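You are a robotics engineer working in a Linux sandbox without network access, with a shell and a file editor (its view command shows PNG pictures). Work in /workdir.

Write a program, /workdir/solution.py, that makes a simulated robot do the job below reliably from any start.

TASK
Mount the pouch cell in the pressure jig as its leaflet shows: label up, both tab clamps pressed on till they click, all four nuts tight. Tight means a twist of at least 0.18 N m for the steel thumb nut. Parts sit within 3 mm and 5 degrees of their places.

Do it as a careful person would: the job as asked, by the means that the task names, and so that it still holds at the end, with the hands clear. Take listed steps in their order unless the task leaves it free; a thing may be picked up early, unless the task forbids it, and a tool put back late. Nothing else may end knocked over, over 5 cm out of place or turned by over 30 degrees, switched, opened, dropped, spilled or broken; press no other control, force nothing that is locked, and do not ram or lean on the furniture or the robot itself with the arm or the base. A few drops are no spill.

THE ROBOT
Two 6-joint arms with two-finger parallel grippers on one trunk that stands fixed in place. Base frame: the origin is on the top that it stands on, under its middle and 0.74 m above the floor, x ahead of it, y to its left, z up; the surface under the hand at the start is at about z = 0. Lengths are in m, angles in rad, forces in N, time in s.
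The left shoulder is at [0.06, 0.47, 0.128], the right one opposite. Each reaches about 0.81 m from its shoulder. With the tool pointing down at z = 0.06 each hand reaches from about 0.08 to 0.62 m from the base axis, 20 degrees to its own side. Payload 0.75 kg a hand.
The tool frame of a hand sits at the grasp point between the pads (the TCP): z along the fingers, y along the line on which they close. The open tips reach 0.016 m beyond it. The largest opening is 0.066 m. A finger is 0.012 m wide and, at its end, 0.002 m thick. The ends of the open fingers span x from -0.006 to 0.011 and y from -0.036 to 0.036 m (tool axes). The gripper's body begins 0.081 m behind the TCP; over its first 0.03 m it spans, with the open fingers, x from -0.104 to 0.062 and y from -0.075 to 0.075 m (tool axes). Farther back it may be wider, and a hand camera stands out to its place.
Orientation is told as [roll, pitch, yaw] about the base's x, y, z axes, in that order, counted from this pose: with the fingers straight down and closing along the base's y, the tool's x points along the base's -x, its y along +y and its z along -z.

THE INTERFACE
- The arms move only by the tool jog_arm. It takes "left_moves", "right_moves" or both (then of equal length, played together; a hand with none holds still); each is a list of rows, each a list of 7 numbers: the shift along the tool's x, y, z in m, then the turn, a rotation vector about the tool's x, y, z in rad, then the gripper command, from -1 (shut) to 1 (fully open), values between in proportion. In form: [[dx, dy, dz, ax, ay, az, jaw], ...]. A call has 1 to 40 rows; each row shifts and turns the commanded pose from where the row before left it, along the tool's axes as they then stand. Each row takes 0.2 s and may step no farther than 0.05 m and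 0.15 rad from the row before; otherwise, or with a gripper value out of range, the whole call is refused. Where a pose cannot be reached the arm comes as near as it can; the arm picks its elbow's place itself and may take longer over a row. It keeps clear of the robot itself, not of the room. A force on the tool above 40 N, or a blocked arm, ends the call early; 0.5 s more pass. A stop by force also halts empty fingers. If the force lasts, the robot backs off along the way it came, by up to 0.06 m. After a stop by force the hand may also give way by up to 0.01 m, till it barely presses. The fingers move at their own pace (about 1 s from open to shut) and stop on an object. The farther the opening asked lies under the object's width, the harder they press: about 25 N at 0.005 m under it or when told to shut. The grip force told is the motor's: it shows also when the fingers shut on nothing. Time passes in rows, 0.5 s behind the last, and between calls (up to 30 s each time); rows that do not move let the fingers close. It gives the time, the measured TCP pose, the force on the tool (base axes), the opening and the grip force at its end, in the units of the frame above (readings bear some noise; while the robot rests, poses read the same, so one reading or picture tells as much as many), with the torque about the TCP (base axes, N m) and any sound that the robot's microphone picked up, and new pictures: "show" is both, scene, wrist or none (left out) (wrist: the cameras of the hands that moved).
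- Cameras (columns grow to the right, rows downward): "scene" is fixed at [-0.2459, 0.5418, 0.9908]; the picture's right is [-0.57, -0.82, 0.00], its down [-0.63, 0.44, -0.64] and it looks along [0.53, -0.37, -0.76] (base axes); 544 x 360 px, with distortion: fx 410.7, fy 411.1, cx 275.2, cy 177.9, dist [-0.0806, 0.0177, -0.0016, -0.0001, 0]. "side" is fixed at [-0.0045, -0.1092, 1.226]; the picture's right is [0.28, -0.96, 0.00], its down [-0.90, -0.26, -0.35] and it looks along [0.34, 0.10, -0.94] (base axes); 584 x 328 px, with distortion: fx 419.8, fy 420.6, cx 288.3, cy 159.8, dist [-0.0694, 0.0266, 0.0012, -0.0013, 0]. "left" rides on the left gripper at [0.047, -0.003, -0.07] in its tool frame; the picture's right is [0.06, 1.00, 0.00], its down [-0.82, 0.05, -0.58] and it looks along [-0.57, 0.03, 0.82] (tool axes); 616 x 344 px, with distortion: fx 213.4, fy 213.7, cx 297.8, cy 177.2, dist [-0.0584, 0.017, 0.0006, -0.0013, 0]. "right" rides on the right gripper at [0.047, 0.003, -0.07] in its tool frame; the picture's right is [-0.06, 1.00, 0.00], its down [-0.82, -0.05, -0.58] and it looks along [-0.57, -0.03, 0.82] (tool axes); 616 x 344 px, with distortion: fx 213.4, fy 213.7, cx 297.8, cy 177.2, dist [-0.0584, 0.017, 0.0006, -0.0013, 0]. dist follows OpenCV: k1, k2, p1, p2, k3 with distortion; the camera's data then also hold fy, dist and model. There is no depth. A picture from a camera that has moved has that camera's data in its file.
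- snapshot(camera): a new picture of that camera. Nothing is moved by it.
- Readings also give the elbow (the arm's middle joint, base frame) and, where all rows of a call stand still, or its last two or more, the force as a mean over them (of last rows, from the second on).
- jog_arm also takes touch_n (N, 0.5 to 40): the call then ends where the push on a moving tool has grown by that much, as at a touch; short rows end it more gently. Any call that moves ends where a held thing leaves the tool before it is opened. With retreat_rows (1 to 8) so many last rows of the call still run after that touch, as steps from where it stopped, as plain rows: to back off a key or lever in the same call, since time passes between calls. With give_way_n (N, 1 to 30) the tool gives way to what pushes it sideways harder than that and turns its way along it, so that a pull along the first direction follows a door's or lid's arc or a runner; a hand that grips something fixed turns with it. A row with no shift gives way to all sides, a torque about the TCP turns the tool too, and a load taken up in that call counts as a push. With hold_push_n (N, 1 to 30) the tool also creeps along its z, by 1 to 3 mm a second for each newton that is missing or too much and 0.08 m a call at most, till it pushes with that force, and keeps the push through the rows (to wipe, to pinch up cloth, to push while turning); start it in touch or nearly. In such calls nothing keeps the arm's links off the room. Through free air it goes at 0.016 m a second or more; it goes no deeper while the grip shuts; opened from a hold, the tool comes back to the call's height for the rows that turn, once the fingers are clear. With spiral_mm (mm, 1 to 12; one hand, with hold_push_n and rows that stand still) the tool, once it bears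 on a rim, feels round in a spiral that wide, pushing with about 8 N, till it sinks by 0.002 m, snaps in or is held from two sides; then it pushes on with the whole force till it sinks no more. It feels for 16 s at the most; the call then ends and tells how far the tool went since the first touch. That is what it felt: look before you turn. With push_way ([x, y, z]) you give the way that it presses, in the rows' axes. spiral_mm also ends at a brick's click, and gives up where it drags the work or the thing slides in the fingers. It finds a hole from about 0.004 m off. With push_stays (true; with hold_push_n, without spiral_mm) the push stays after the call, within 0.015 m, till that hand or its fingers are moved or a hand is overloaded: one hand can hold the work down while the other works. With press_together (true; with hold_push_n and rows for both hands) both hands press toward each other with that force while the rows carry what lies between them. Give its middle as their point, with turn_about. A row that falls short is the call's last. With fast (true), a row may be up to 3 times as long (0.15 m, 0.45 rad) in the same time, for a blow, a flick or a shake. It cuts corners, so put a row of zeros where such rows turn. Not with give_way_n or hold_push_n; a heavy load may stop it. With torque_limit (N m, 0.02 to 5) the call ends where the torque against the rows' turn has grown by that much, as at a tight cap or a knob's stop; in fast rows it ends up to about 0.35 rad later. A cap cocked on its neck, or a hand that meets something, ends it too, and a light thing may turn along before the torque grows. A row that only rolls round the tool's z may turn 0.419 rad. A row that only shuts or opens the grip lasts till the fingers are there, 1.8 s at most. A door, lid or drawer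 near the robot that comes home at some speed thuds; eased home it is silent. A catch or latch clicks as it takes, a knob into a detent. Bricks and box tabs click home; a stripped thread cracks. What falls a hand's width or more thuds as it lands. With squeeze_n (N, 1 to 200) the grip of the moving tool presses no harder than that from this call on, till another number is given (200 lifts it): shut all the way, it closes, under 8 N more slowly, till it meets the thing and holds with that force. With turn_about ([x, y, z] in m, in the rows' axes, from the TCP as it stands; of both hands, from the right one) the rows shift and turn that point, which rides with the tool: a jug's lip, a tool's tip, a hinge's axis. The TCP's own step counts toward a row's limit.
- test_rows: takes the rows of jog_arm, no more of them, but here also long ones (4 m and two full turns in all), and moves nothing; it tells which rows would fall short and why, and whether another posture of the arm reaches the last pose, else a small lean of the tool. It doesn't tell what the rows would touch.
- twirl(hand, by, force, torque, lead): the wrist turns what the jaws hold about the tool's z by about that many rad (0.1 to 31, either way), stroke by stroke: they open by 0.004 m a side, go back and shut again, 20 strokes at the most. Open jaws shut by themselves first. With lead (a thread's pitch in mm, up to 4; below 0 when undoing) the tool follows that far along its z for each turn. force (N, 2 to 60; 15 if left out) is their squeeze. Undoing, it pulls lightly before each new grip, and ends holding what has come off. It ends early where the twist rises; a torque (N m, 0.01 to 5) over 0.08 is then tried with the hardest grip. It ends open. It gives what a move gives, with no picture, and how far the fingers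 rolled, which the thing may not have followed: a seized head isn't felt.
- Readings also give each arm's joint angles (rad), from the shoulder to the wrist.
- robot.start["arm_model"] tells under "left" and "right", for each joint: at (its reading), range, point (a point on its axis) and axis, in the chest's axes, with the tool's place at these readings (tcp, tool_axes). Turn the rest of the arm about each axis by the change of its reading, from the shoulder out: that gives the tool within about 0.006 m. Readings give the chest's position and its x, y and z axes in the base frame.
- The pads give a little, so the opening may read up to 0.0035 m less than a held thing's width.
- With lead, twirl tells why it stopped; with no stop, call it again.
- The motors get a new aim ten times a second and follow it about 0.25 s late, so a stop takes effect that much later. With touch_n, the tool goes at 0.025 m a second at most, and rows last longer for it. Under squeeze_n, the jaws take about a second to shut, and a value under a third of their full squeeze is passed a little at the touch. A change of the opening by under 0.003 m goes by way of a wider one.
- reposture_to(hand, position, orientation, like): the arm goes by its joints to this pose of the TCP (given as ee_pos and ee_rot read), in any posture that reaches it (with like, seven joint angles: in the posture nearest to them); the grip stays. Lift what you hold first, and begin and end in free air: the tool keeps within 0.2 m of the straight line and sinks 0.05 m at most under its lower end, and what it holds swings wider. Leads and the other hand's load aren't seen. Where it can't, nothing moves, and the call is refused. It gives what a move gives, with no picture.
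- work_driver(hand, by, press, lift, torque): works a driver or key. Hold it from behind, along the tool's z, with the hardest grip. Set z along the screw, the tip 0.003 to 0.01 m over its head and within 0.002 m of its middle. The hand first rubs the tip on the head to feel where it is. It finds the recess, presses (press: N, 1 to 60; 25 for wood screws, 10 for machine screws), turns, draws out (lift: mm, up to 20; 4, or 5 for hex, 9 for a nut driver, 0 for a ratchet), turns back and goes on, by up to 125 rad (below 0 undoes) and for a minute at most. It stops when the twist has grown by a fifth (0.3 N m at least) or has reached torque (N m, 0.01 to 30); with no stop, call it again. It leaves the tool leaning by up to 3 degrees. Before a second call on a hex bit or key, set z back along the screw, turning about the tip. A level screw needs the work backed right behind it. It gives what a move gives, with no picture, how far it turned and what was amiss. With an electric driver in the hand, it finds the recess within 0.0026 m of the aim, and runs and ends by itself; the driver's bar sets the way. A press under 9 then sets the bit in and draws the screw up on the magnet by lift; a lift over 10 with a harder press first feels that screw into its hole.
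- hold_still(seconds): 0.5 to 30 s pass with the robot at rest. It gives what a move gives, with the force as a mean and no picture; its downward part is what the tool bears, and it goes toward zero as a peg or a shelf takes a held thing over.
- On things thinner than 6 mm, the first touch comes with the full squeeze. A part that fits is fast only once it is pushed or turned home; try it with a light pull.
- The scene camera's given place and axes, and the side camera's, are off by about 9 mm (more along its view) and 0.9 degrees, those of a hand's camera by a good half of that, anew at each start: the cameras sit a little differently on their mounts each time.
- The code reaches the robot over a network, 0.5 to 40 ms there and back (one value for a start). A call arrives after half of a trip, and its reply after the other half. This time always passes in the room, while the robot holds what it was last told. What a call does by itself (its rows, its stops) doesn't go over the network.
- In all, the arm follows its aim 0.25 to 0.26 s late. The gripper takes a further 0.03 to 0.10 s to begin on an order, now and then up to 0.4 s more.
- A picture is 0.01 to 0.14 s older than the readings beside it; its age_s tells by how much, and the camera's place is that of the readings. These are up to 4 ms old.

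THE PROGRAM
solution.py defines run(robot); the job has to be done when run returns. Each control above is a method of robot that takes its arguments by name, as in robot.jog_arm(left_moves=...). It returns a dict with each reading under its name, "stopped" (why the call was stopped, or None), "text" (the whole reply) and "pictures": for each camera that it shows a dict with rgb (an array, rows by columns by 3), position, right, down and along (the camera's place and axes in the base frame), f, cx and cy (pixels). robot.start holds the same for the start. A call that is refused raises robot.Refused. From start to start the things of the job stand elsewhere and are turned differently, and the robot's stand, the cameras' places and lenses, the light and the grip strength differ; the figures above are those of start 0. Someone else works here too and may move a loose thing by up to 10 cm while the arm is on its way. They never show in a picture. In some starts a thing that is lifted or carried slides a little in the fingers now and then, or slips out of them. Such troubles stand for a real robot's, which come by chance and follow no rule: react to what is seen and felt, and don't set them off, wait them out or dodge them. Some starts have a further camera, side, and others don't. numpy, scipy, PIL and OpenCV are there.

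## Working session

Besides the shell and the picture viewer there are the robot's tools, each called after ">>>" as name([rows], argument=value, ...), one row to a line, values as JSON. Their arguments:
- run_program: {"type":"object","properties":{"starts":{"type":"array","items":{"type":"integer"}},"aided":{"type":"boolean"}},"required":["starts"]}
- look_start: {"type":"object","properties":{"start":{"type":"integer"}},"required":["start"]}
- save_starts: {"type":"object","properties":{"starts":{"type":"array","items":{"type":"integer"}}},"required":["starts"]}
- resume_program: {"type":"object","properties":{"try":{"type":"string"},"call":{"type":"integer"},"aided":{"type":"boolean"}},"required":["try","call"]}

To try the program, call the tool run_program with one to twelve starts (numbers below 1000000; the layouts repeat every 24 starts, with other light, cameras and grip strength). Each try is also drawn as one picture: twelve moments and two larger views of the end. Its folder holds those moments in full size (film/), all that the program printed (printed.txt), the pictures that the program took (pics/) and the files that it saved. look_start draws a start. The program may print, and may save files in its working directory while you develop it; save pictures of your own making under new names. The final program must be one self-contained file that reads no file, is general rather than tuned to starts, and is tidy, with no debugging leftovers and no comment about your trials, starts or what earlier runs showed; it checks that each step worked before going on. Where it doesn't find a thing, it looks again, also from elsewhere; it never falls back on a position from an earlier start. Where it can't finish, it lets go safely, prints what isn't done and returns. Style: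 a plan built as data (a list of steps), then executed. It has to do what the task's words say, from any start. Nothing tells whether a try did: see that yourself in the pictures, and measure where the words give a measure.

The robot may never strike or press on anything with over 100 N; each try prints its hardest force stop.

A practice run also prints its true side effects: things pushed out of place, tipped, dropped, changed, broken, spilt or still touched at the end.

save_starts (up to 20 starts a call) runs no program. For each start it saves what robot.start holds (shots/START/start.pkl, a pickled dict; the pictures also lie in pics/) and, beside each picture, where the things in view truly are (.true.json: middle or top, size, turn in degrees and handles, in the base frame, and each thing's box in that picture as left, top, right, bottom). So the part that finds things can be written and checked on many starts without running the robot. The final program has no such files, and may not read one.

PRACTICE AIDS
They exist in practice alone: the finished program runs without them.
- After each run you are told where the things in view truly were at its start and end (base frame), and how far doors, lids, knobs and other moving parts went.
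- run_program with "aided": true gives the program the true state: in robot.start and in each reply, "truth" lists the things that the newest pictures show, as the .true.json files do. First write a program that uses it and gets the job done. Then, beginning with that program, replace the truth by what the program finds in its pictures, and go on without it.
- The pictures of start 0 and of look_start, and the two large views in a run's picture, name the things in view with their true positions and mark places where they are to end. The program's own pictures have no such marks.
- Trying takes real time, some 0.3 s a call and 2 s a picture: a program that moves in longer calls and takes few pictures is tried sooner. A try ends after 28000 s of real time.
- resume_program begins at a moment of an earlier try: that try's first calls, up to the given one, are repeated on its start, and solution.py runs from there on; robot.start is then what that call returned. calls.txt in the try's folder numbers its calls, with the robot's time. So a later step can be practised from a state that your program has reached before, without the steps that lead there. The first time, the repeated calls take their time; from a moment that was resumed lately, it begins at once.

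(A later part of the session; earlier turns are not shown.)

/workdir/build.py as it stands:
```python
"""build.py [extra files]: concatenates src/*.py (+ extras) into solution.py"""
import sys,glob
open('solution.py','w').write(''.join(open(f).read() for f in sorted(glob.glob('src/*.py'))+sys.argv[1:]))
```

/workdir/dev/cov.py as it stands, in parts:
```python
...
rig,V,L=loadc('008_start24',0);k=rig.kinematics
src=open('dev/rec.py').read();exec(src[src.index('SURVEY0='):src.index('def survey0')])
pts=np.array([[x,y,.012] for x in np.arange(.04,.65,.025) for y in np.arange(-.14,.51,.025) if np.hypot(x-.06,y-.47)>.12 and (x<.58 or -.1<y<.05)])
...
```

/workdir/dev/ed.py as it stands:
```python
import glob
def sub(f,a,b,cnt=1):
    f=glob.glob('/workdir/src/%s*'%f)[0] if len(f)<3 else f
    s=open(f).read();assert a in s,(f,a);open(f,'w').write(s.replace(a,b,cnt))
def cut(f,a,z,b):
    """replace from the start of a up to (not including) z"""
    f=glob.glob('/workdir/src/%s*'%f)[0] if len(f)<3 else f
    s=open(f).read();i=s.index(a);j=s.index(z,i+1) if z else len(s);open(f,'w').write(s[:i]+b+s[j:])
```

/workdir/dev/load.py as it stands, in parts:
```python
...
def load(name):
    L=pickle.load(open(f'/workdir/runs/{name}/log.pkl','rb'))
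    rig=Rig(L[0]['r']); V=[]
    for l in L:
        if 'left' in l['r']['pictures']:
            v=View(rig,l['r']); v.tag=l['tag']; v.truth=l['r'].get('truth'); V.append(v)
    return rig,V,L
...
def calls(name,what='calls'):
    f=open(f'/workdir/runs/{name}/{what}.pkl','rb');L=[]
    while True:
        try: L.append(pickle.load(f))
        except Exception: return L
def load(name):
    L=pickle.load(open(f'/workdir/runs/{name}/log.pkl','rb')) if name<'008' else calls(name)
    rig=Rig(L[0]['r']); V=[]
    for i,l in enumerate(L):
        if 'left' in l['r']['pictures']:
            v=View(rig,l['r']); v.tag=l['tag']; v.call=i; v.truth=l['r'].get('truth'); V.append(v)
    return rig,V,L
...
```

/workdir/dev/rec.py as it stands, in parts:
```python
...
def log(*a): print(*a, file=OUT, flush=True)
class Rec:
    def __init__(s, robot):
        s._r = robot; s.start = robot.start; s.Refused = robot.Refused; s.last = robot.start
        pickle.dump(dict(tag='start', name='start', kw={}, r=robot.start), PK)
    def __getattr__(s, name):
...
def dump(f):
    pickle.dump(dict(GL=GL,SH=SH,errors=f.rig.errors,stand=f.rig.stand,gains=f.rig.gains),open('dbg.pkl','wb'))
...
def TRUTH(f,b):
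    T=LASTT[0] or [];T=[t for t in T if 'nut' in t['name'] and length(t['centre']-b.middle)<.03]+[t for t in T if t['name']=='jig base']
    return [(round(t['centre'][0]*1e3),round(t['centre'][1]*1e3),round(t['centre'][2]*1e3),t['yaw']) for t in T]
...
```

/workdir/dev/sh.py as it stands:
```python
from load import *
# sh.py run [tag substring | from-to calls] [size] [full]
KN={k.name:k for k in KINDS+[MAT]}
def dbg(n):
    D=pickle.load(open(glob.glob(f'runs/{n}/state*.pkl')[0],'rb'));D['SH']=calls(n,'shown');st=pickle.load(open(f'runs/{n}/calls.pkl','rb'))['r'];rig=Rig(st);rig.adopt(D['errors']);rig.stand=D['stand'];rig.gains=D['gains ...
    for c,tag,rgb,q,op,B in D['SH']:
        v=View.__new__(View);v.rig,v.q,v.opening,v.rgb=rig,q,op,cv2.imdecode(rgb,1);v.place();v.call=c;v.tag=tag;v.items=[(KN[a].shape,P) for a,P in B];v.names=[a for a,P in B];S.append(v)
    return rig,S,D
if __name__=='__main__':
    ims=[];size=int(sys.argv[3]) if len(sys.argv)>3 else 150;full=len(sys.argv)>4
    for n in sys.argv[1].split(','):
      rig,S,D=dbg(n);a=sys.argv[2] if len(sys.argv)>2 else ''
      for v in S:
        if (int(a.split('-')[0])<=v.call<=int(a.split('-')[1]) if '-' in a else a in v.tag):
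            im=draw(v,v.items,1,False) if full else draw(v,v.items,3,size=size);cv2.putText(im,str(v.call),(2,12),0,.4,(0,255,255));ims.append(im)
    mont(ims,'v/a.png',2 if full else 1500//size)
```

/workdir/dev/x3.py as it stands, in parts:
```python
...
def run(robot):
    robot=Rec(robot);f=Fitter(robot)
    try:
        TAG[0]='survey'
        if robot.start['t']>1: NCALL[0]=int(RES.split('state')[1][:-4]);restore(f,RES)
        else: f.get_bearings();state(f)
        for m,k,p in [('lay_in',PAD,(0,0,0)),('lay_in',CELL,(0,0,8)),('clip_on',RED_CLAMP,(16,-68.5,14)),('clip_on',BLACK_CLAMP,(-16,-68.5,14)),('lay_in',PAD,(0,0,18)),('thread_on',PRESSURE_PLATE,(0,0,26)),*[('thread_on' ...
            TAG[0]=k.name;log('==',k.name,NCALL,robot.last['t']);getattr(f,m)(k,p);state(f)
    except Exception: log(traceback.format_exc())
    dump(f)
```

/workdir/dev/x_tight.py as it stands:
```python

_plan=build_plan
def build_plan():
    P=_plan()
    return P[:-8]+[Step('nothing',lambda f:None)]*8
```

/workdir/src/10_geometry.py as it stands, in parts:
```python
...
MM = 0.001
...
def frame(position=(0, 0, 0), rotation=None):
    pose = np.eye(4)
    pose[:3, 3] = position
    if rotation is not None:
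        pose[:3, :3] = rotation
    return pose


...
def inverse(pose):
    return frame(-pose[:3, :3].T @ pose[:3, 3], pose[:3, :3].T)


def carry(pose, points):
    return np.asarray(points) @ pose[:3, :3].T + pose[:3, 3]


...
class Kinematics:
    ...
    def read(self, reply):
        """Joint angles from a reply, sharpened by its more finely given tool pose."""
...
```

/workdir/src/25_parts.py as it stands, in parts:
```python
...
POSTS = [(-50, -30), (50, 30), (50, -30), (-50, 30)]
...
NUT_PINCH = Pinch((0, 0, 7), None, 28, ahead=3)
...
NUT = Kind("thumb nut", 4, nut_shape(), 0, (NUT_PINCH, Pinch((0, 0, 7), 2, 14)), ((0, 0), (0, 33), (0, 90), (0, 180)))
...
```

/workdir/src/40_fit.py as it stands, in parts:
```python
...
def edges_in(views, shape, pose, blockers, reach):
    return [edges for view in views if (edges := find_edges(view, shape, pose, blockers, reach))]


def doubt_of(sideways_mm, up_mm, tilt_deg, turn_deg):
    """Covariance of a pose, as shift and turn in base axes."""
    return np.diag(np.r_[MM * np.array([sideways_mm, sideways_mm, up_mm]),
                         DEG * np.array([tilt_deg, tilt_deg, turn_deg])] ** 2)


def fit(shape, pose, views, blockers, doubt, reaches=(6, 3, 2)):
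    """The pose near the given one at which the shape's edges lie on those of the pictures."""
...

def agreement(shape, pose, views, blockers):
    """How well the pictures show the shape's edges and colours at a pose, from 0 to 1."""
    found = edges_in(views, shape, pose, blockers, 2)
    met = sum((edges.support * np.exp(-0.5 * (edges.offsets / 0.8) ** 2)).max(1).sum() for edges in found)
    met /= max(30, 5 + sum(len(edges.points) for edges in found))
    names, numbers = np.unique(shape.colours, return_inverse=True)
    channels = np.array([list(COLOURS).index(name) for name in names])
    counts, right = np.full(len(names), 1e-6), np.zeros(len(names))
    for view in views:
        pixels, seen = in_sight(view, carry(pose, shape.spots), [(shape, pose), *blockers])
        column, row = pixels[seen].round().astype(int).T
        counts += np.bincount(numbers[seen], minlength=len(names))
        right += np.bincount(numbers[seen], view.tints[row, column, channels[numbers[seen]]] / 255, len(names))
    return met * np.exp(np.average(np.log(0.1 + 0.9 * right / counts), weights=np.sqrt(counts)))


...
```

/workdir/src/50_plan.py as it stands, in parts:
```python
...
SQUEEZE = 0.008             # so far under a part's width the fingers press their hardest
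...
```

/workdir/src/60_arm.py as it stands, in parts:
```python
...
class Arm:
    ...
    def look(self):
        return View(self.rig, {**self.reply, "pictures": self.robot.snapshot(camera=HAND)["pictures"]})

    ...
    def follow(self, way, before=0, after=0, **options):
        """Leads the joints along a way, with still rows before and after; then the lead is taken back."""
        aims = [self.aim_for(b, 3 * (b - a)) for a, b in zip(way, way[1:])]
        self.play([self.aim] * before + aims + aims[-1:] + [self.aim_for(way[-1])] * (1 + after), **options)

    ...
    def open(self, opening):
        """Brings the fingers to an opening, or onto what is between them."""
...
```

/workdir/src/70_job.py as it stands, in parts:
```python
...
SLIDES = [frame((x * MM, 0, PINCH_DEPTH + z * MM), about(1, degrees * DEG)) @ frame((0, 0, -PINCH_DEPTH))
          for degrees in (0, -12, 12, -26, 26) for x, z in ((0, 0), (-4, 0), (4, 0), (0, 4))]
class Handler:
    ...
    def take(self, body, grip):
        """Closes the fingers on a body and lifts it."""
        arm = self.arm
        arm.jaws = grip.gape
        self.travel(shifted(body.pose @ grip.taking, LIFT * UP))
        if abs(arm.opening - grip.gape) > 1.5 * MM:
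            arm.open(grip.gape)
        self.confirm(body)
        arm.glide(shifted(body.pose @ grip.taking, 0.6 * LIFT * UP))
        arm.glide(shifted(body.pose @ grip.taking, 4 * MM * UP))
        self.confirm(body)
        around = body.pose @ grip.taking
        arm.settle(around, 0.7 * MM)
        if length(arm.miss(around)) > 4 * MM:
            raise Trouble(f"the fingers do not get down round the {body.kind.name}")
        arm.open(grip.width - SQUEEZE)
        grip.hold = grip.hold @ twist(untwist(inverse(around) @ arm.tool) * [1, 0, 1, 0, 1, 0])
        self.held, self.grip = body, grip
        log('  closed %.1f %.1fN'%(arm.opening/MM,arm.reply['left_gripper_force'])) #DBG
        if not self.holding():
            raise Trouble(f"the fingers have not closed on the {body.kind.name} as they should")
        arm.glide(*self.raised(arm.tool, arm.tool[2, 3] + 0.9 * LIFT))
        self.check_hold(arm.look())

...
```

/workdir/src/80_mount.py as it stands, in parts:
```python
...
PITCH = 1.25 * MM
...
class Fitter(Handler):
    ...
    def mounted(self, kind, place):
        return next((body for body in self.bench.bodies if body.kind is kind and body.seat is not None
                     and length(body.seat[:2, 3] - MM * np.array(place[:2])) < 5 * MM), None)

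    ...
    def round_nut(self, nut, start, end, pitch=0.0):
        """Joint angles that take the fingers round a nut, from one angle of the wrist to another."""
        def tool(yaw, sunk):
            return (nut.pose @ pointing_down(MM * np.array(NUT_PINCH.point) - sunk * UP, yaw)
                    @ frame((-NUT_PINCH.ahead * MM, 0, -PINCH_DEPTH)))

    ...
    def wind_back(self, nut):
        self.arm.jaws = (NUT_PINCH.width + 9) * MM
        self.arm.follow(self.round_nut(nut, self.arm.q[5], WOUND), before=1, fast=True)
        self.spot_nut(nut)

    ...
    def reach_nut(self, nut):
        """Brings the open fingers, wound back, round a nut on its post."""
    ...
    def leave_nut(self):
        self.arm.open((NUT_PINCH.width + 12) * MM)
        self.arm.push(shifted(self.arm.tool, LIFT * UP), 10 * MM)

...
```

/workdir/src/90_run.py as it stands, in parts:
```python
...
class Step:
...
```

>>> resume_program(try="025_start2", call=584, aided=true)

```text
start 2: the program crashed; ended at 957 s after 0 calls; force stops 0; side effects: none; picture: runs/027_start2/film.png
truly, at the start (base frame, m): jig base middle [0.297, 0.21, 0.056], turned -90.0 degrees; silicone pad middle [0.124, 0.134, 0.004], turned -18.0 degrees; silicone pad middle [0.275, 0.469, 0.01], turned 69.0 degrees; pouch cell middle [0.41, 0.414, 0.011], turned 11.0 degrees; pressure plate middle [0.476, 0.237, 0.02], turned 73.0 degrees; black top plate middle [0.487, 0.099, 0.021], turned 2.0 degrees; blue spring middle [0.288, 0.366, 0.021], turned -23.0 degrees; blue spring middle [0.131, 0.309, 0.015], turned 138.0 degrees; blue spring middle [0.308, 0.301, 0.021], turned -171.0 degrees; blue spring middle [0.269, 0.107, 0.021], turned -144.0 degrees; black tab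 clamp middle [0.328, 0.081, 0.016], turned -124.0 degrees; red tab clamp middle [0.245, 0.305, 0.016], turned -62.0 degrees; steel thumb nut middle [0.164, 0.211, 0.007], turned 131.0 degrees; steel thumb nut middle [0.555, -0.072, 0.007], turned 141.0 degrees; steel thumb nut middle [0.205, 0.024, 0.011], turned 21.0 degrees; steel thumb nut middle [0.395, -0.026, 0.013], turned 77.0 degrees
truly, at the end (base frame, m): jig base middle [0.297, 0.21, 0.056], turned -90.0 degrees; silicone pad middle [0.32, 0.21, 0.026], turned 90.0 degrees; silicone pad middle [0.32, 0.209, 0.044], turned 90.0 degrees; pouch cell middle [0.302, 0.209, 0.035], turned -90.0 degrees; pressure plate middle [0.32, 0.21, 0.061], turned 90.0 degrees; black top plate middle [0.32, 0.21, 0.101], turned -89.0 degrees; blue spring middle [0.35, 0.259, 0.071], turned -23.0 degrees; blue spring middle [0.29, 0.16, 0.07], turned 157.0 degrees; blue spring middle [0.29, 0.259, 0.071], turned 44.0 degrees; blue spring middle [0.35, 0.16, 0.07], turned -23.0 degrees; black tab clamp middle [0.251, 0.226, 0.041], turned -90.0 degrees; red tab clamp middle [0.251, 0.194, 0.041], turned -89.0 degrees; steel thumb nut middle [0.35, 0.16, 0.102], turned -108.0 degrees; steel thumb nut middle [0.29, 0.16, 0.1], turned -83.0 degrees; steel thumb nut middle [0.204, 0.024, 0.01], turned 23.0 degrees; steel thumb nut middle [0.29, 0.26, 0.101], turned 57.0 degrees
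Traceback (most recent call last):
  File "solution.py", line 1997, in run
    dump(FIT[0])
         ~~~^^^
IndexError: list index out of range
```

```bash
cd /workdir && tail -8 runs/027_start2/log.txt
```

```text
  File "solution.py", line 1206, in __init__
    self.rig = Rig(robot.start)
               ~~~^^^^^^^^^^^^^
  File "solution.py", line 531, in __init__
    shot = start["pictures"][HAND]
           ~~~~~~~~~~~~~~~~~^^^^^^
KeyError: 'left'
```

```bash
cd /workdir && cat > dev/e1.py <<'EOF'
from ed import *
sub('dev/rec.py',"""        pickle.dump(dict(tag='start', name='start', kw={}, r=robot.start), PK)""","""        if robot.start['t']>1:
            o=pickle.load(open('/workdir/runs/'+RES.split('/')[0]+'/calls.pkl','rb'))['r'];s.start={**robot.start,'pictures':o['pictures'],'arm_model':o['arm_model']}
        pickle.dump(dict(tag='start', name='start', kw={}, r=s.start), PK)""")
EOF
python dev/e1.py; python build.py dev/rec.py dev/x_tight.py
```

```text
(no output)
```

>>> resume_program(try="025_start2", call=584, aided=true)

```text
start 2: the program ran to its end; ended at 1108 s after 74 calls; force stops 0; side effects: none; picture: runs/028_start2/film.png
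truly, at the start (base frame, m): jig base middle [0.297, 0.21, 0.056], turned -90.0 degrees; silicone pad middle [0.124, 0.134, 0.004], turned -18.0 degrees; silicone pad middle [0.275, 0.469, 0.01], turned 69.0 degrees; pouch cell middle [0.41, 0.414, 0.011], turned 11.0 degrees; pressure plate middle [0.476, 0.237, 0.02], turned 73.0 degrees; black top plate middle [0.487, 0.099, 0.021], turned 2.0 degrees; blue spring middle [0.288, 0.366, 0.021], turned -23.0 degrees; blue spring middle [0.131, 0.309, 0.015], turned 138.0 degrees; blue spring middle [0.308, 0.301, 0.021], turned -171.0 degrees; blue spring middle [0.269, 0.107, 0.021], turned -144.0 degrees; black tab clamp middle [0.328, 0.081, 0.016], turned -124.0 degrees; red tab clamp middle [0.245, 0.305, 0.016], turned -62.0 degrees; steel thumb nut middle [0.164, 0.211, 0.007], turned 131.0 degrees; steel thumb nut middle [0.555, -0.072, 0.007], turned 141.0 degrees; steel thumb nut middle [0.205, 0.024, 0.011], turned 21.0 degrees; steel thumb nut middle [0.395, -0.026, 0.013], turned 77.0 degrees
truly, at the end (base frame, m): jig base middle [0.297, 0.21, 0.056], turned -90.0 degrees; pouch cell middle [0.302, 0.21, 0.034], turned -89.0 degrees; pressure plate middle [0.32, 0.211, 0.061], turned 90.0 degrees; black top plate middle [0.32, 0.211, 0.1], turned -89.0 degrees; blue spring middle [0.35, 0.26, 0.07], turned -23.0 degrees; blue spring middle [0.29, 0.26, 0.07], turned 44.0 degrees; black tab clamp middle [0.251, 0.226, 0.041], turned -89.0 degrees; red tab clamp middle [0.251, 0.194, 0.041], turned -89.0 degrees; steel thumb nut middle [0.35, 0.161, 0.102], turned -108.0 degrees; steel thumb nut middle [0.29, 0.16, 0.101], turned -83.0 degrees; steel thumb nut middle [0.349, 0.261, 0.1],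 turned -31.0 degrees; steel thumb nut middle [0.289, 0.26, 0.101], turned 58.0 degrees; grey t-shirt middle [0.37, -0.468, 0.03], its own corners (two of the hem, then the upper outer ends) [[0.424, -0.538, 0.005], [0.407, -0.556, 0.006], [0.341, -0.51, 0.005], [0.358, -0.532, 0.005]], the middle of its top edge [0.337, -0.41, 0.032], 14% lying open; jig kit board middle [0.375, 0.21, 0.01], turned -90.0 degrees; laundry basket middle [0.375, -0.35, 0.042], turned -90.0 degrees; teal t-shirt middle [0.351, -0.265, 0.031], its own corners (two of the hem, then the upper outer ends) [[0.385, -0.35, 0.063], [0.339, -0.342, 0.021], [0.515, -0.314, 0.032], [0.288, -0.35, 0.039]], the middle of its top edge [0.398, -0.311, 0.006], 15% lying open
The cell is mounted.
```

```bash
cd /workdir && cut -c1-150 runs/028_start2/log.txt | head -90
```

```text
== screw on nut 4 [584] 957.1 20:55
 inspect thumb nut [205.2  22.3  12. ] moved [-0.6  0.5  0.1] lean 36 score 0.59
 plan None (0.7, 16)
  confirm [-0.1 -0.  -0.1] 0.85
  confirm [0.1 0.  0.1] 0.72
   settle 3 [ 0.3 -0.1  0.1] bias [ 1.1 -0.2 -1.1]
  closed 25.4 19.7N
  hold [-0.  -0.1 -0.6] [ 0.2  0.1 -0. ] 0.25/0.25 n20 open 25.4 [602]
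  hold [-0.3  0.3  0.9] [-0.6  0.7 -0. ] 0.21/0.21 n1 open 25.4 [604]
 inspect thumb nut [180.4  19.2   8.8] moved [ 0.6 -0.1 -1.7] lean 0 score 0.64
 plan 0.1 None
  confirm [0.2 0.3 0.1] 0.60
  confirm [-0.3 -0.3  0. ] 0.55
   settle 3 [-0.1  0.4  0.4] bias [ 1.3 -0.6 -0.6]
  closed 25.4 19.5N
  hold [-0.1  0.2  0.3] [ 0.9 -1.2  0. ] 0.53/0.53 n1 open 25.4 [625]
  hold [-0.3 -0.2  0.2] [-1.3  3.3 -0. ] 0.62/0.62 n1 open 25.4 [627]
  bare 0.49
  jig [ 0.2 -1.3 -0. ] [ 0.  -0.   0.1] 0.50 0.50 0.50
  post [-0.2  0.3  0. ] 0.65 [627]
  hold [0.1 0.1 0.3] [0.1 0.1 0. ] 0.59/0.59 n1 open 25.4 [629]
   settle 3 [ 0.2 -0.5 -0.6] bias [ 0.1  0.2 -0.3]
   enter [0. 0.] [ 0.2 -0.   2.2] [2.6, -1.9, 3.7]
   turn 2.9 z 78.9 T 0.036 lag 3.2 op 25.3 [ 2.5  0.  10.6] [5.8, -5.4, 4.2]
  jig [-0.   0.5  0. ] [0. 0. 0.] 0.38 0.38 0.38
   nut [0.  0.4 0.8] z 79.7 0.67 [636] [(350, 260, 107, -126.0), (298, 210, 56, -90.0)]
   turn 5.5 z 78.2 T 0.007 lag 0.2 op 25.2 [ 3.3 -0.   9.6] [0.0, -0.2, -0.9]
  jig [-0.1 -0.1  0. ] [-0.   0.  -0.2] 0.42 0.42 0.42
   nut [-0.1  0.2  0.3] z 78.6 0.66 [639] [(350, 260, 106, -81.0), (298, 210, 56, -90.0)]
   turn 5.5 z 77.3 T 0.007 lag 0.0 op 25.2 [2.6 0.1 9.9] [5.2, -4.1, 0.9]
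  jig [ 0.1 -0.   0. ] [ 0.  0. -0.] 0.41 0.41 0.41
   nut [-0.1  0.2  0.3] z 77.6 0.66 [642] [(350, 260, 105, -36.0), (298, 210, 56, -90.0)]
   turn 5.5 z 76.3 T 0.045 lag 0.1 op 25.4 [3.4 0.2 9.4] [1.1, -1.1, 0.1]
  jig [-0.2  0.2  0. ] [ 0.   0.  -0.2] 0.41 0.41 0.41
   nut [-0.2  0.1 -0. ] z 76.3 0.66 [645] [(350, 260, 104, 9.0), (298, 210, 56, -90.0)]
   turn 5.5 z 75.2 T 0.002 lag -3.2 op 25.4 [3.4 0.  9.6] [0.9, -0.9, -0.7]
  jig [-0.1 -0.3 -0. ] [ 0.  -0.   0.1] 0.42 0.42 0.42
   nut [-0.2  0.2  0.2] z 75.4 0.66 [648] [(350, 260, 103, 54.0), (298, 210, 56, -90.0)]
   turn 5.5 z 74.2 T -0.006 lag 0.6 op 25.5 [3.2 0.4 9.5] [4.1, -2.5, -0.4]
  jig [-0.1 -0.1  0. ] [0.  0.  0.1] 0.39 0.39 0.39
   nut [-0.2  0.1  0.1] z 74.3 0.61 [651] [(350, 260, 102, 100.0), (297, 210, 56, -90.0)]
   turn 5.5 z 73.2 T 0.019 lag 4.0 op 25.3 [4.1 0.1 9.3] [3.3, -4.1, 0.7]
  jig [-0.2  0.2  0. ] [ 0.  -0.   0.2] 0.37 0.37 0.37
   nut [0.  0.  0.2] z 73.4 0.38 [654] [(350, 261, 100, 145.0), (297, 210, 56, -90.0)]
   turn 3.5 z 72.6 T 0.163 lag 7.2 op 27.1 [1.5 0.3 9.2] [0.1, -0.3, -0.7]
== nothing [657] 1106.7 20:59
== nothing [657] 1106.7 20:59
== nothing [657] 1106.7 20:59
== nothing [657] 1106.7 20:59
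== nothing [657] 1106.7 20:59
== nothing [657] 1106.7 20:59
== nothing [657] 1106.7 20:59
== nothing [657] 1106.7 20:59
== ALL DONE [657] 1106.7 20:59
```

```bash
cd /workdir && head -2 runs/028_start2/calls.txt | cut -c1-150; tail -3 runs/028_start2/calls.txt | cut -c1-150; cat > dev/x_tight.py <<'EOF'

def tr(f,nut):
    f.arm.look();return TRUTH(f,nut)
def exp(f,place,limits,step):
    arm=f.arm;nut=f.mounted(NUT,place);f.reach_nut(nut)
    for lim in limits:
        if arm.q[5]<2.5: f.wind_back(nut)
        arm.open(NUT_PINCH.width*MM-SQUEEZE);q0=arm.q[5];T0=arm.wrist_torque
        way=f.round_nut(nut,q0,q0-min(5,step*35),PITCH);n=int(min(5,step*35)/step)
        way=[np.array([np.interp(s,np.arange(len(way)),c) for c in np.array(way).T]) for s in np.linspace(0,len(way)-1,n+1)]
        try: arm.follow(way,torque_limit=lim)
        except Trouble: pass
        log('EXP lim',lim,'turned %.2f T0 %.3f T %.3f op %.1f'%(q0-arm.q[5],T0,arm.wrist_torque,arm.opening/MM),carry(inverse(arm.tool),nut.middle)/MM,arm.reply['left_ft_force'],arm.reply['stopped'],tr(f,nut))
    f.leave_nut()
_plan=build_plan
def build_plan():
    return [Step('exp',exp,(p,l,s)) for p,l,s in ((POSTS[0],(.08,.12),.4),(POSTS[1],(.08,.12),.4),(POSTS[2],(.12,.18),.15),(POSTS[3],(.12,.18,.22),.15),(POSTS[0],(.18,.22,.22),.15),(POSTS[1],(.22,.26,.3),.15))]+[Step('nothing',lambda f:None)]*2
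EOF
sed -i "s#RES='[^']*'#RES='028_start2/state657.pkl'#" dev/rec.py; python build.py dev/rec.py dev/x_tight.py
```

```text
1 0.8 s reposture_to
2 3.7 s jog_arm
656 1104.8 s jog_arm
657 1106.7 s jog_arm
658 1107.9 s jog_arm
```

>>> resume_program(try="028_start2", call=657, aided=true)

```text
start 2: the program ran to its end; ended at 1290 s after 106 calls; force stops 0; side effects: none; picture: runs/029_start2/film.png
truly, at the start (base frame, m): jig base middle [0.297, 0.21, 0.056], turned -90.0 degrees; silicone pad middle [0.124, 0.134, 0.004], turned -18.0 degrees; silicone pad middle [0.275, 0.469, 0.01], turned 69.0 degrees; pouch cell middle [0.41, 0.414, 0.011], turned 11.0 degrees; pressure plate middle [0.476, 0.237, 0.02], turned 73.0 degrees; black top plate middle [0.487, 0.099, 0.021], turned 2.0 degrees; blue spring middle [0.288, 0.366, 0.021], turned -23.0 degrees; blue spring middle [0.131, 0.309, 0.015], turned 138.0 degrees; blue spring middle [0.308, 0.301, 0.021], turned -171.0 degrees; blue spring middle [0.269, 0.107, 0.021], turned -144.0 degrees; black tab clamp middle [0.328, 0.081, 0.016], turned -124.0 degrees; red tab clamp middle [0.245, 0.305, 0.016], turned -62.0 degrees; steel thumb nut middle [0.164, 0.211, 0.007], turned 131.0 degrees; steel thumb nut middle [0.555, -0.072, 0.007], turned 141.0 degrees; steel thumb nut middle [0.205, 0.024, 0.011], turned 21.0 degrees; steel thumb nut middle [0.395, -0.026, 0.013], turned 77.0 degrees
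truly, at the end (base frame, m): jig base middle [0.297, 0.211, 0.056], turned -90.0 degrees; pouch cell middle [0.301, 0.21, 0.034], turned -90.0 degrees; pressure plate middle [0.32, 0.211, 0.061], turned 90.0 degrees; black top plate middle [0.32, 0.211, 0.1], turned -89.0 degrees; blue spring middle [0.35, 0.261, 0.07], turned -23.0 degrees; blue spring middle [0.29, 0.161, 0.07], turned 157.0 degrees; blue spring middle [0.29, 0.26, 0.07], turned 44.0 degrees; blue spring middle [0.35, 0.161, 0.07], turned -23.0 degrees; black tab clamp middle [0.251, 0.226, 0.041], turned -90.0 degrees; red tab clamp middle [0.251, 0.194, 0.041], turned -89.0 degrees; steel thumb nut middle [0.35, 0.161, 0.1], turned 88.0 degrees; steel thumb nut middle [0.29, 0.161, 0.1], turned -123.0 degrees; steel thumb nut middle [0.349, 0.261, 0.1], turned -31.0 degrees; steel thumb nut middle [0.289, 0.261, 0.1], turned 37.0 degrees; grey t-shirt middle [0.37, -0.468, 0.03], its own corners (two of the hem, then the upper outer ends) [[0.424, -0.538, 0.005], [0.407, -0.556, 0.006], [0.341, -0.51, 0.005], [0.358, -0.532, 0.005]], the middle of its top edge [0.337, -0.41, 0.032], 14% lying open; jig kit board middle [0.375, 0.21, 0.01], turned -90.0 degrees
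The cell is mounted.
```

```bash
cd /workdir && grep -v 'settle\|STOP' runs/029_start2/log.txt | cut -c1-260 | head -90
```

```text
== exp [657] 1106.7 21:06
  jig [-0.4 -0.1 -0. ] [ 0.  -0.   0.2] 0.37 0.37 0.37
   nut [-0.  -0.2  0.9] z 73.3 0.46 [659] [(289, 260, 101, 58.0), (297, 210, 56, -90.0)]
  jig [-0.   0.2  0. ] [-0.  -0.   0.2] 0.37 0.37 0.37
   nut [0.  0.2 0.6] z 73.4 0.52 [662] [(289, 260, 101, 58.0), (297, 210, 56, -90.0)]
EXP lim 0.08 turned 4.99 T0 0.021 T -0.002 op 26.2 [3.3 0.  8.3] [3.4, -4.2, -0.4] None [(289, 260, 100, 129.0), (297, 210, 56, -90.0)]
  jig [0.3 0.1 0. ] [ 0.   0.  -0.1] 0.34 0.34 0.34
   nut [-0.1 -0.  -0.3] z 72.8 0.40 [667] [(289, 260, 100, 129.0), (297, 210, 56, -90.0)]
EXP lim 0.12 turned 1.07 T0 0.010 T -0.108 op 25.6 [ 3.5 -0.6  9.4] [-0.7, 2.0, 0.2] stopped in row 9 (left hand): the torque grew by the amount asked; the commanded pose is now the measured one [(289, 260, 100, 76.0), (297, 210, 56, -90.0)]
== exp [672] 1141.7 21:07
  jig [-0.4 -0.2 -0. ] [ 0.   0.  -0.1] 0.45 0.45 0.45
   nut [0.2 0.4 1.6] z 74.2 0.53 [674] [(350, 161, 102, -108.0), (297, 210, 56, -90.0)]
  jig [0.  0.2 0. ] [ 0.  -0.   0.2] 0.38 0.38 0.38
   nut [0.4 0.6 1.1] z 74.5 0.65 [678] [(350, 161, 102, -108.0), (297, 210, 56, -90.0)]
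EXP lim 0.08 turned 4.99 T0 -0.026 T -0.048 op 26.4 [2.9 0.5 7.7] [0.5, 0.2, 0.0] None [(350, 161, 101, -28.0), (297, 211, 56, -90.0)]
  jig [ 0.2 -0.1 -0. ] [ 0.  0. -0.] 0.38 0.38 0.38
   nut [0.3 0.6 0. ] z 73.9 0.50 [683] [(350, 161, 101, -28.0), (297, 211, 56, -90.0)]
EXP lim 0.12 turned 3.26 T0 0.006 T -0.142 op 26.9 [ 2.  -0.   9.2] [2.3, -1.2, 1.7] stopped in row 25 (left hand): the torque grew by the amount asked; the commanded pose is now the measured one [(350, 161, 100, 144.0), (297, 211, 56, -90.0)]
== exp [688] 1186.2 21:08
  jig [ 0.1 -0.3 -0. ] [ 0.   0.  -0.7] 0.40 0.40 0.40
   nut [ 0.6 -0.3  1. ] z 73.5 0.43 [690] [(290, 161, 100, -83.0), (297, 211, 56, -90.0)]
  jig [-0.   0.1 -0. ] [ 0.  -0.   0.3] 0.33 0.33 0.33
   nut [ 0.2 -0.2  0.1] z 73.1 0.50 [694] [(290, 161, 100, -83.0), (297, 211, 56, -90.0)]
EXP lim 0.12 turned 0.33 T0 0.061 T -0.093 op 26.5 [ 2.4 -0.4  9.5] [2.8, -2.5, 2.1] stopped in row 4 (left hand): the torque grew by the amount asked; the commanded pose is now the measured one [(290, 161, 100, -101.0), (297, 211, 56, -90.0)]
  jig [-0.3 -0.3 -0. ] [0. 0. 0.] 0.32 0.32 0.32
   nut [ 0.4 -0.2 -0. ] z 73.0 0.46 [699] [(290, 161, 100, -101.0), (297, 211, 56, -90.0)]
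EXP lim 0.18 turned 0.45 T0 0.003 T -0.085 op 25.2 [ 4.2 -0.1  9.7] [2.3, -2.2, 1.5] stopped in row 7 (left hand): the torque grew by the amount asked; the commanded pose is now the measured one [(290, 161, 100, -123.0), (297, 211, 56, -90.0)]
== exp [704] 1209.5 21:08
  jig [-0.   0.7  0. ] [-0.  -0.   0.2] 0.43 0.43 0.43
   nut [ 0.4 -0.1  0.2] z 72.8 0.35 [706] [(349, 261, 100, -31.0), (297, 211, 56, -90.0)]
  jig [ 0.1 -0.3 -0. ] [ 0.   0.  -0.2] 0.36 0.36 0.36
   nut [ 0.2 -0.2 -0. ] z 72.7 0.31 [711] [(349, 261, 100, -31.0), (297, 211, 56, -90.0)]
EXP lim 0.12 turned 0.05 T0 0.068 T -0.017 op 25.9 [ 3.2 -0.3  9.6] [-2.8, 2.0, 1.7] stopped in row 3 (left hand): the torque grew by the amount asked; the commanded pose is now the measured one [(349, 261, 100, -31.0), (297, 211, 56, -90.0)]
EXP lim 0.18 turned 0.03 T0 0.013 T -0.048 op 26.1 [1.9 0.  9.4] [0.2, -0.4, -0.9] stopped in row 3 (left hand): the torque grew by the amount asked; the commanded pose is now the measured one [(349, 261, 100, -31.0), (297, 211, 56, -90.0)]
EXP lim 0.22 turned 0.67 T0 0.032 T -0.138 op 25.3 [ 1.1 -0.1  9.2] [-4.3, 3.2, 0.7] stopped in row 11 (left hand): the torque grew by the amount asked; the commanded pose is now the measured one [(349, 261, 100, -31.0), (297, 211, 56, -90.0)]
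== exp [722] 1232.1 21:09
  jig [ 0.1 -0.2 -0. ] [ 0.  -0.   0.1] 0.41 0.41 0.41
   nut [-0.2 -0.3  0. ] z 73.0 0.31 [724] [(289, 261, 100, 76.0), (297, 211, 56, -90.0)]
  jig [0.  0.1 0. ] [ 0.  -0.   0.1] 0.35 0.35 0.35
   nut [-0.2 -0.  -0.2] z 72.7 0.31 [728] [(289, 261, 100, 76.0), (297, 211, 56, -90.0)]
EXP lim 0.18 turned 0.82 T0 0.004 T -0.138 op 25.4 [1.9 0.  9.8] [-0.8, 0.1, 0.4] stopped in row 11 (left hand): the torque grew by the amount asked; the commanded pose is now the measured one [(289, 261, 100, 47.0), (297, 211, 56, -90.0)]
  jig [ 0.1 -0.2 -0. ] [ 0.   0.  -0.1] 0.32 0.32 0.32
   nut [-0.2 -0.2  0. ] z 72.9 0.28 [733] [(289, 261, 100, 47.0), (297, 211, 56, -90.0)]
EXP lim 0.22 turned 0.12 T0 -0.029 T -0.148 op 25.2 [ 4.7 -0.   8.1] [-0.8, 1.7, 0.6] stopped in row 3 (left hand): the torque grew by the amount asked; the commanded pose is now the measured one [(289, 261, 100, 41.0), (297, 211, 56, -90.0)]
EXP lim 0.22 turned 0.09 T0 -0.109 T -0.163 op 25.2 [ 4.8 -0.2  8.1] [0.7, 1.7, -0.5] stopped in row 3 (left hand): the torque grew by the amount asked; the commanded pose is now the measured one [(289, 261, 100, 36.0), (297, 211, 56, -90.0)]
== exp [741] 1257.0 21:10
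  jig [0.1 0.4 0. ] [ 0.   0.  -0.1] 0.39 0.39 0.39
   nut [ 0.2  0.2 -0.3] z 73.6 0.35 [743] [(350, 161, 100, 144.0), (297, 211, 56, -90.0)]
  jig [-0.1 -0.  -0. ] [ 0.  -0.   0.3] 0.35 0.35 0.35
   nut [ 0.3  0.7 -0.2] z 73.6 0.36 [747] [(350, 161, 100, 144.0), (297, 211, 56, -90.0)]
EXP lim 0.22 turned 0.56 T0 0.004 T -0.062 op 26.6 [ 3.1 -0.3  9.8] [3.0, -2.5, 2.8] stopped in row 8 (left hand): the torque grew by the amount asked; the commanded pose is now the measured one [(350, 161, 100, 112.0), (297, 211, 56, -90.0)]
  jig [-0.2  0.1 -0. ] [ 0.  -0.  -0.1] 0.34 0.34 0.34
   nut [ 0.4  0.7 -0.6] z 73.0 0.35 [752] [(350, 161, 100, 112.0), (297, 211, 56, -90.0)]
EXP lim 0.26 turned 0.60 T0 0.020 T -0.139 op 25.5 [ 3.6 -0.4 10.9] [0.7, -0.8, 0.2] stopped in row 8 (left hand): the torque grew by the amount asked; the commanded pose is now the measured one [(350, 161, 100, 101.0), (297, 211, 56, -90.0)]
  jig [ 0.2 -0.1 -0. ] [ 0.   0.  -0.1] 0.35 0.35 0.35
   nut [ 0.4  0.4 -0.4] z 72.9 0.36 [757] [(350, 161, 100, 101.0), (297, 211, 56, -90.0)]
EXP lim 0.3 turned 0.83 T0 0.040 T -0.127 op 25.4 [ 4.  -0.4 10.1] [0.1, -1.0, 1.3] stopped in row 12 (left hand): the torque grew by the amount asked; the commanded pose is now the measured one [(350, 161, 100, 88.0), (297, 211, 56, -90.0)]
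== nothing [762] 1289.1 21:11
== nothing [762] 1289.1 21:11
== ALL DONE [762] 1289.1 21:11
```

```bash
cd /workdir && cat > dev/e1.py <<'EOF'
from ed import *
cut('40','def agreement','    names, numbers','''def edge_agreement(shape, pose, views, blockers):
    """How well the pictures show the shape's edges at a pose, from 0 to 1."""
    found = edges_in(views, shape, pose, blockers, 2)
    met = sum((edges.support * np.exp(-0.5 * (edges.offsets / 0.8) ** 2)).max(1).sum() for edges in found)
    return met / max(30, 5 + sum(len(edges.points) for edges in found))


def agreement(shape, pose, views, blockers):
    """How well the pictures show the shape's edges and colours at a pose, from 0 to 1."""
''')
sub('40','''    return met * np.exp(np.average(np.log(0.1 + 0.9 * right / counts), weights=np.sqrt(counts)))''',
'''    coloured = np.exp(np.average(np.log(0.1 + 0.9 * right / counts), weights=np.sqrt(counts)))
    return coloured * edge_agreement(shape, pose, views, blockers)''')
EOF
python dev/e1.py; cat > dev/t4.py <<'EOF'
from sh import *
R={}
for n in [g[5:] for g in sorted(glob.glob('runs/025*'))]:
    rig,S,D=dbg(n);L=calls(n)
    for a,v in zip(S,S[1:]):
        if v.names==a.names and a.opening>v.opening+.004 and v.tool[2,3]>a.tool[2,3]+.02 and v.call-a.call<12 and a.tool[2,3]<.07:
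            closed=rig.tool(rig.kinematics.read(L[v.call-2]['r']));hold=inverse(closed)@a.items[0][1];s=v.items[0][0]
            for w in [w for w in S if v.call<=w.call<=v.call+4 and abs(w.opening-v.opening)<.002]:
                f=lambda P:edge_agreement(s,fit(s,P,[w],[],doubt_of(2,1,4,4),(8,4,2,2)),[w],[])
                R.setdefault(v.names[0],[]).append([f(w.tool@hold),f(w.tool@frame((.009,0,0))@hold),f(w.tool@SLIDES[12]@hold),f(w.tool@frame((.04,0,0))@hold),L[w.call]['r']['left_gripper_force']/100])
for k,a in R.items(): a=np.array(a)*100;print(k,len(a),*[np.percentile(c,[0,50,100]).round() for c in a.T])
EOF
python dev/t4.py
```

```text
silicone pad 26 [47. 65. 74.] [16. 21. 27.] [15. 29. 48.] [ 7. 23. 29.] [19. 20. 32.]
pouch cell 18 [23. 47. 50.] [12. 19. 30.] [19. 29. 40.] [ 8. 14. 28.] [19. 20. 33.]
red tab clamp 19 [40. 54. 65.] [ 3. 14. 29.] [13. 27. 39.] [ 0.  1. 13.] [16. 21. 32.]
black tab clamp 14 [57. 66. 74.] [ 4. 13. 31.] [24. 28. 35.] [ 0.  4. 13.] [16. 17. 22.]
pressure plate 9 [53. 66. 71.] [ 4. 23. 25.] [ 3.  6. 12.] [0. 2. 5.] [19. 20. 27.]
spring 46 [50. 66. 76.] [ 7. 10. 27.] [14. 21. 43.] [0. 1. 5.] [12. 14. 19.]
top plate 9 [62. 67. 76.] [28. 32. 41.] [10. 11. 15.] [21. 25. 43.] [19. 20. 26.]
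thumb nut 53 [37. 62. 79.] [ 2.  7. 30.] [13. 36. 55.] [ 0.  2. 15.] [18. 20. 27.]
```

```bash
cd /workdir && ls && wc -l src/* && cat src/60_arm.py
```

```text
build.py
dev
lg
mont.py
pics
runs
shots
solution.py
src
src_old1
src_old2
st
start0
v
  173 src/10_geometry.py
  174 src/20_shapes.py
  169 src/25_parts.py
  134 src/30_camera.py
  158 src/40_fit.py
  205 src/45_search.py
  184 src/50_plan.py
  134 src/60_arm.py
  245 src/70_job.py
  316 src/80_mount.py
   63 src/90_run.py
 1955 total


# ---------------------------------------------------------------- moving the arm

class Arm:
    """Drives the soft, sticking joints to true tool poses."""

    # For each joint, in rad: a fixed share and a share for each metre of reach.
    STICKING = 0.001 * np.array([[2.2, -2, 7.5, 2.3, 3.5, 2.3], [0, 33, 0, 0, 0, 0]])
    SAG = 0.001 * np.array([[0, -2, 8.5, 0, -1, 0], [0, 45, 0, 0, 0, 0]])

    def __init__(self, robot):
        self.robot = robot
        self.rig = Rig(robot.start)
        self.jaws = WIDEST
        self.aim = None             # the joint angles now commanded
        self.goal = None            # where the last move was meant to take the tool
        self.bias = np.zeros(6)     # by how much the tool has lately had to be aimed off, as shift and turn
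        self.sounds = []
        self.note(robot.start)

    def note(self, reply):
        self.reply = reply
        self.q = self.rig.kinematics.read(reply)
        self.opening = reply[HAND + "_opening"]
        self.sounds += re.findall(r"\w+", " ".join(re.findall(r"heard: (.*)", reply["text"])))
        if 'heard' in reply['text']: log('   HEARD',re.findall(r"heard: (.*)", reply["text"]),NCALL) #DBG

    def resync(self):
        """Makes the commanded pose, from which the rows count, a known one."""
        self.aim, self.bias = self.q, np.zeros(6)
        self.note(self.robot.reposture_to(hand=HAND, position=self.reply[HAND + "_ee_pos"],
                                          orientation=self.reply[HAND + "_ee_rot"],
                                          like=self.reply[HAND + "_joint angles"]))

    @property
    def tool(self):
        return self.rig.tool(self.q)

    @property
    def wrist_torque(self):
        """The torque with which the last joint turns clockwise, its own friction included."""
        return -self.rig.kinematics.forward(self.q)[:3, 2] @ self.reply[HAND + "_torque"]

    def joints(self, pose):
        q = self.rig.joints(pose, 0.02)
        if q is None:
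            raise Trouble("the arm does not reach the pose it needs")
        return q

    def aim_for(self, q, change=0.0):
        """The command that brings the joints to q when they move by that change, or keeps them there."""
        kinematics = self.rig.kinematics
        slope = kinematics.jacobian(q)
        off = np.linalg.solve(slope.T @ slope + 1e-3 * np.eye(6), slope.T @ self.bias)
        load = [1, kinematics.distance(carry(kinematics.forward(q), (0, 0, -0.12)))]
        return q + off - load @ self.SAG + load @ self.STICKING * np.clip(change / 0.002, -1, 1)

    def play(self, aims, **options):
        """One row for each set of commanded joint angles."""
        poses = [self.rig.kinematics.forward(q) for q in [self.aim, *aims]]
        jaw = float(np.clip(2 * self.jaws / WIDEST - 1, -1, 1))
        longest = np.array([0.049, 0.149]) * (3 if options.get("fast") else 1)
        rows, self.goal = [], self.rig.tool(aims[-1])
        for start, goal in zip(poses, poses[1:]):
            count = int((length(untwist(inverse(start) @ goal).reshape(2, 3)) / longest).max()) + 1
            stops = [between(start, goal, i / count) for i in range(count + 1)]
            rows += [[*untwist(inverse(a) @ b).round(9).tolist(), jaw] for a, b in zip(stops, stops[1:])]
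        for i in range(0, len(rows), 40):
            self.note(self.robot.jog_arm(**{HAND + "_moves": rows[i:i + 40]}, **options))
            if self.reply["stopped"] or "out of reach" in self.reply["text"]:
                self.aim = self.q
                log('   STOP',NCALL,self.reply['text'].split('\n')[-1][:300]) #DBG
                raise Trouble("the arm did not get through: " + (self.reply["stopped"] or "out of reach"))
        self.aim = self.q if "now the measured" in self.reply["text"] else aims[-1]

    def look(self):
        return View(self.rig, {**self.reply, "pictures": self.robot.snapshot(camera=HAND)["pictures"]})

    def swing(self, *poses, step=0.04, turn=0.36):
        """Moves quickly through poses in free air, by the joints."""
        way = [self.q]
        for pose in poses:
            start, goal = way[-1], self.joints(pose)
            tools = [self.rig.tool(q) for q in np.linspace(start, goal, 9)]
            hops = np.array([untwist(inverse(a) @ b) for a, b in zip(tools, tools[1:])])
            count = int(8 * max(length(hops[:, :3]).max() / step, length(hops[:, 3:]).max() / turn)) + 1
            way += list(np.linspace(start, goal, count + 1)[1:])
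        self.follow(way, fast=True)

    def follow(self, way, before=0, after=0, **options):
        """Leads the joints along a way, with still rows before and after; then the lead is taken back."""
        aims = [self.aim_for(b, 3 * (b - a)) for a, b in zip(way, way[1:])]
        self.play([self.aim] * before + aims + aims[-1:] + [self.aim_for(way[-1])] * (1 + after), **options)

    def line(self, start, goal, step):
        move = untwist(inverse(start) @ goal)
        count = int(max(length(move[:3]) / step, length(move[3:]) / 0.08)) + 1
        way = [self.rig.joints(between(start, goal, i / count), 0.02) for i in range(1, count)]
        return [q for q in way if q is not None] + [self.joints(goal)]

    def push(self, goal, step=4 * MM):
        """Moves along a straight line on which something may be touched."""
        self.follow([self.q, *self.line(self.tool, goal, step)])

    def glide(self, *goals, step=8 * MM):
        """Moves along straight lines through free air, and learns from the outcome how to aim."""
        poses = [self.tool, *goals]
        self.follow([self.q] + [q for a, b in zip(poses, goals) for q in self.line(a, b, step)])
        GL.append((len(goals),self.miss(goals[-1]),self.bias.copy(),self.q,self.reply['t'])) #DBG
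        short, turn = (goals[-1] - self.tool)[:3, 3], rotvec(goals[-1][:3, :3] @ self.tool[:3, :3].T)
        self.bias += np.r_[short * np.clip(np.abs(short) / (2 * MM), 0.4, 0.85), 0.2 * turn]
        self.bias = np.clip(self.bias, -0.01, 0.01)

    def miss(self, goal):
        """How far the point between the fingertips is from where the goal would put it."""
        return (self.tool - goal)[:3] @ (0, 0, PINCH_DEPTH, 1)

    def settle(self, goal, within):
        """Comes down on a pose again and again until the fingertips are true to it."""
        for _ in range(4):
            if length(self.miss(goal) * [1, 1, 0.4]) < within:
                break
            self.glide(shifted(goal, 5 * MM * UP), shifted(goal, 5 * MM * UP), goal, step=4 * MM)
        log('   settle',_,self.miss(goal)/MM,'bias',self.bias[:3]*1e3) #DBG

    def open(self, opening):
        """Brings the fingers to an opening, or onto what is between them."""
        self.jaws = min(opening, WIDEST)
        for _ in range(3):
            self.play([self.aim] * 2)
            squeezing = self.opening > self.jaws and self.reply[HAND + "_gripper_force"] > 12
            if squeezing or abs(self.opening - self.jaws) < MM:
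                break
```

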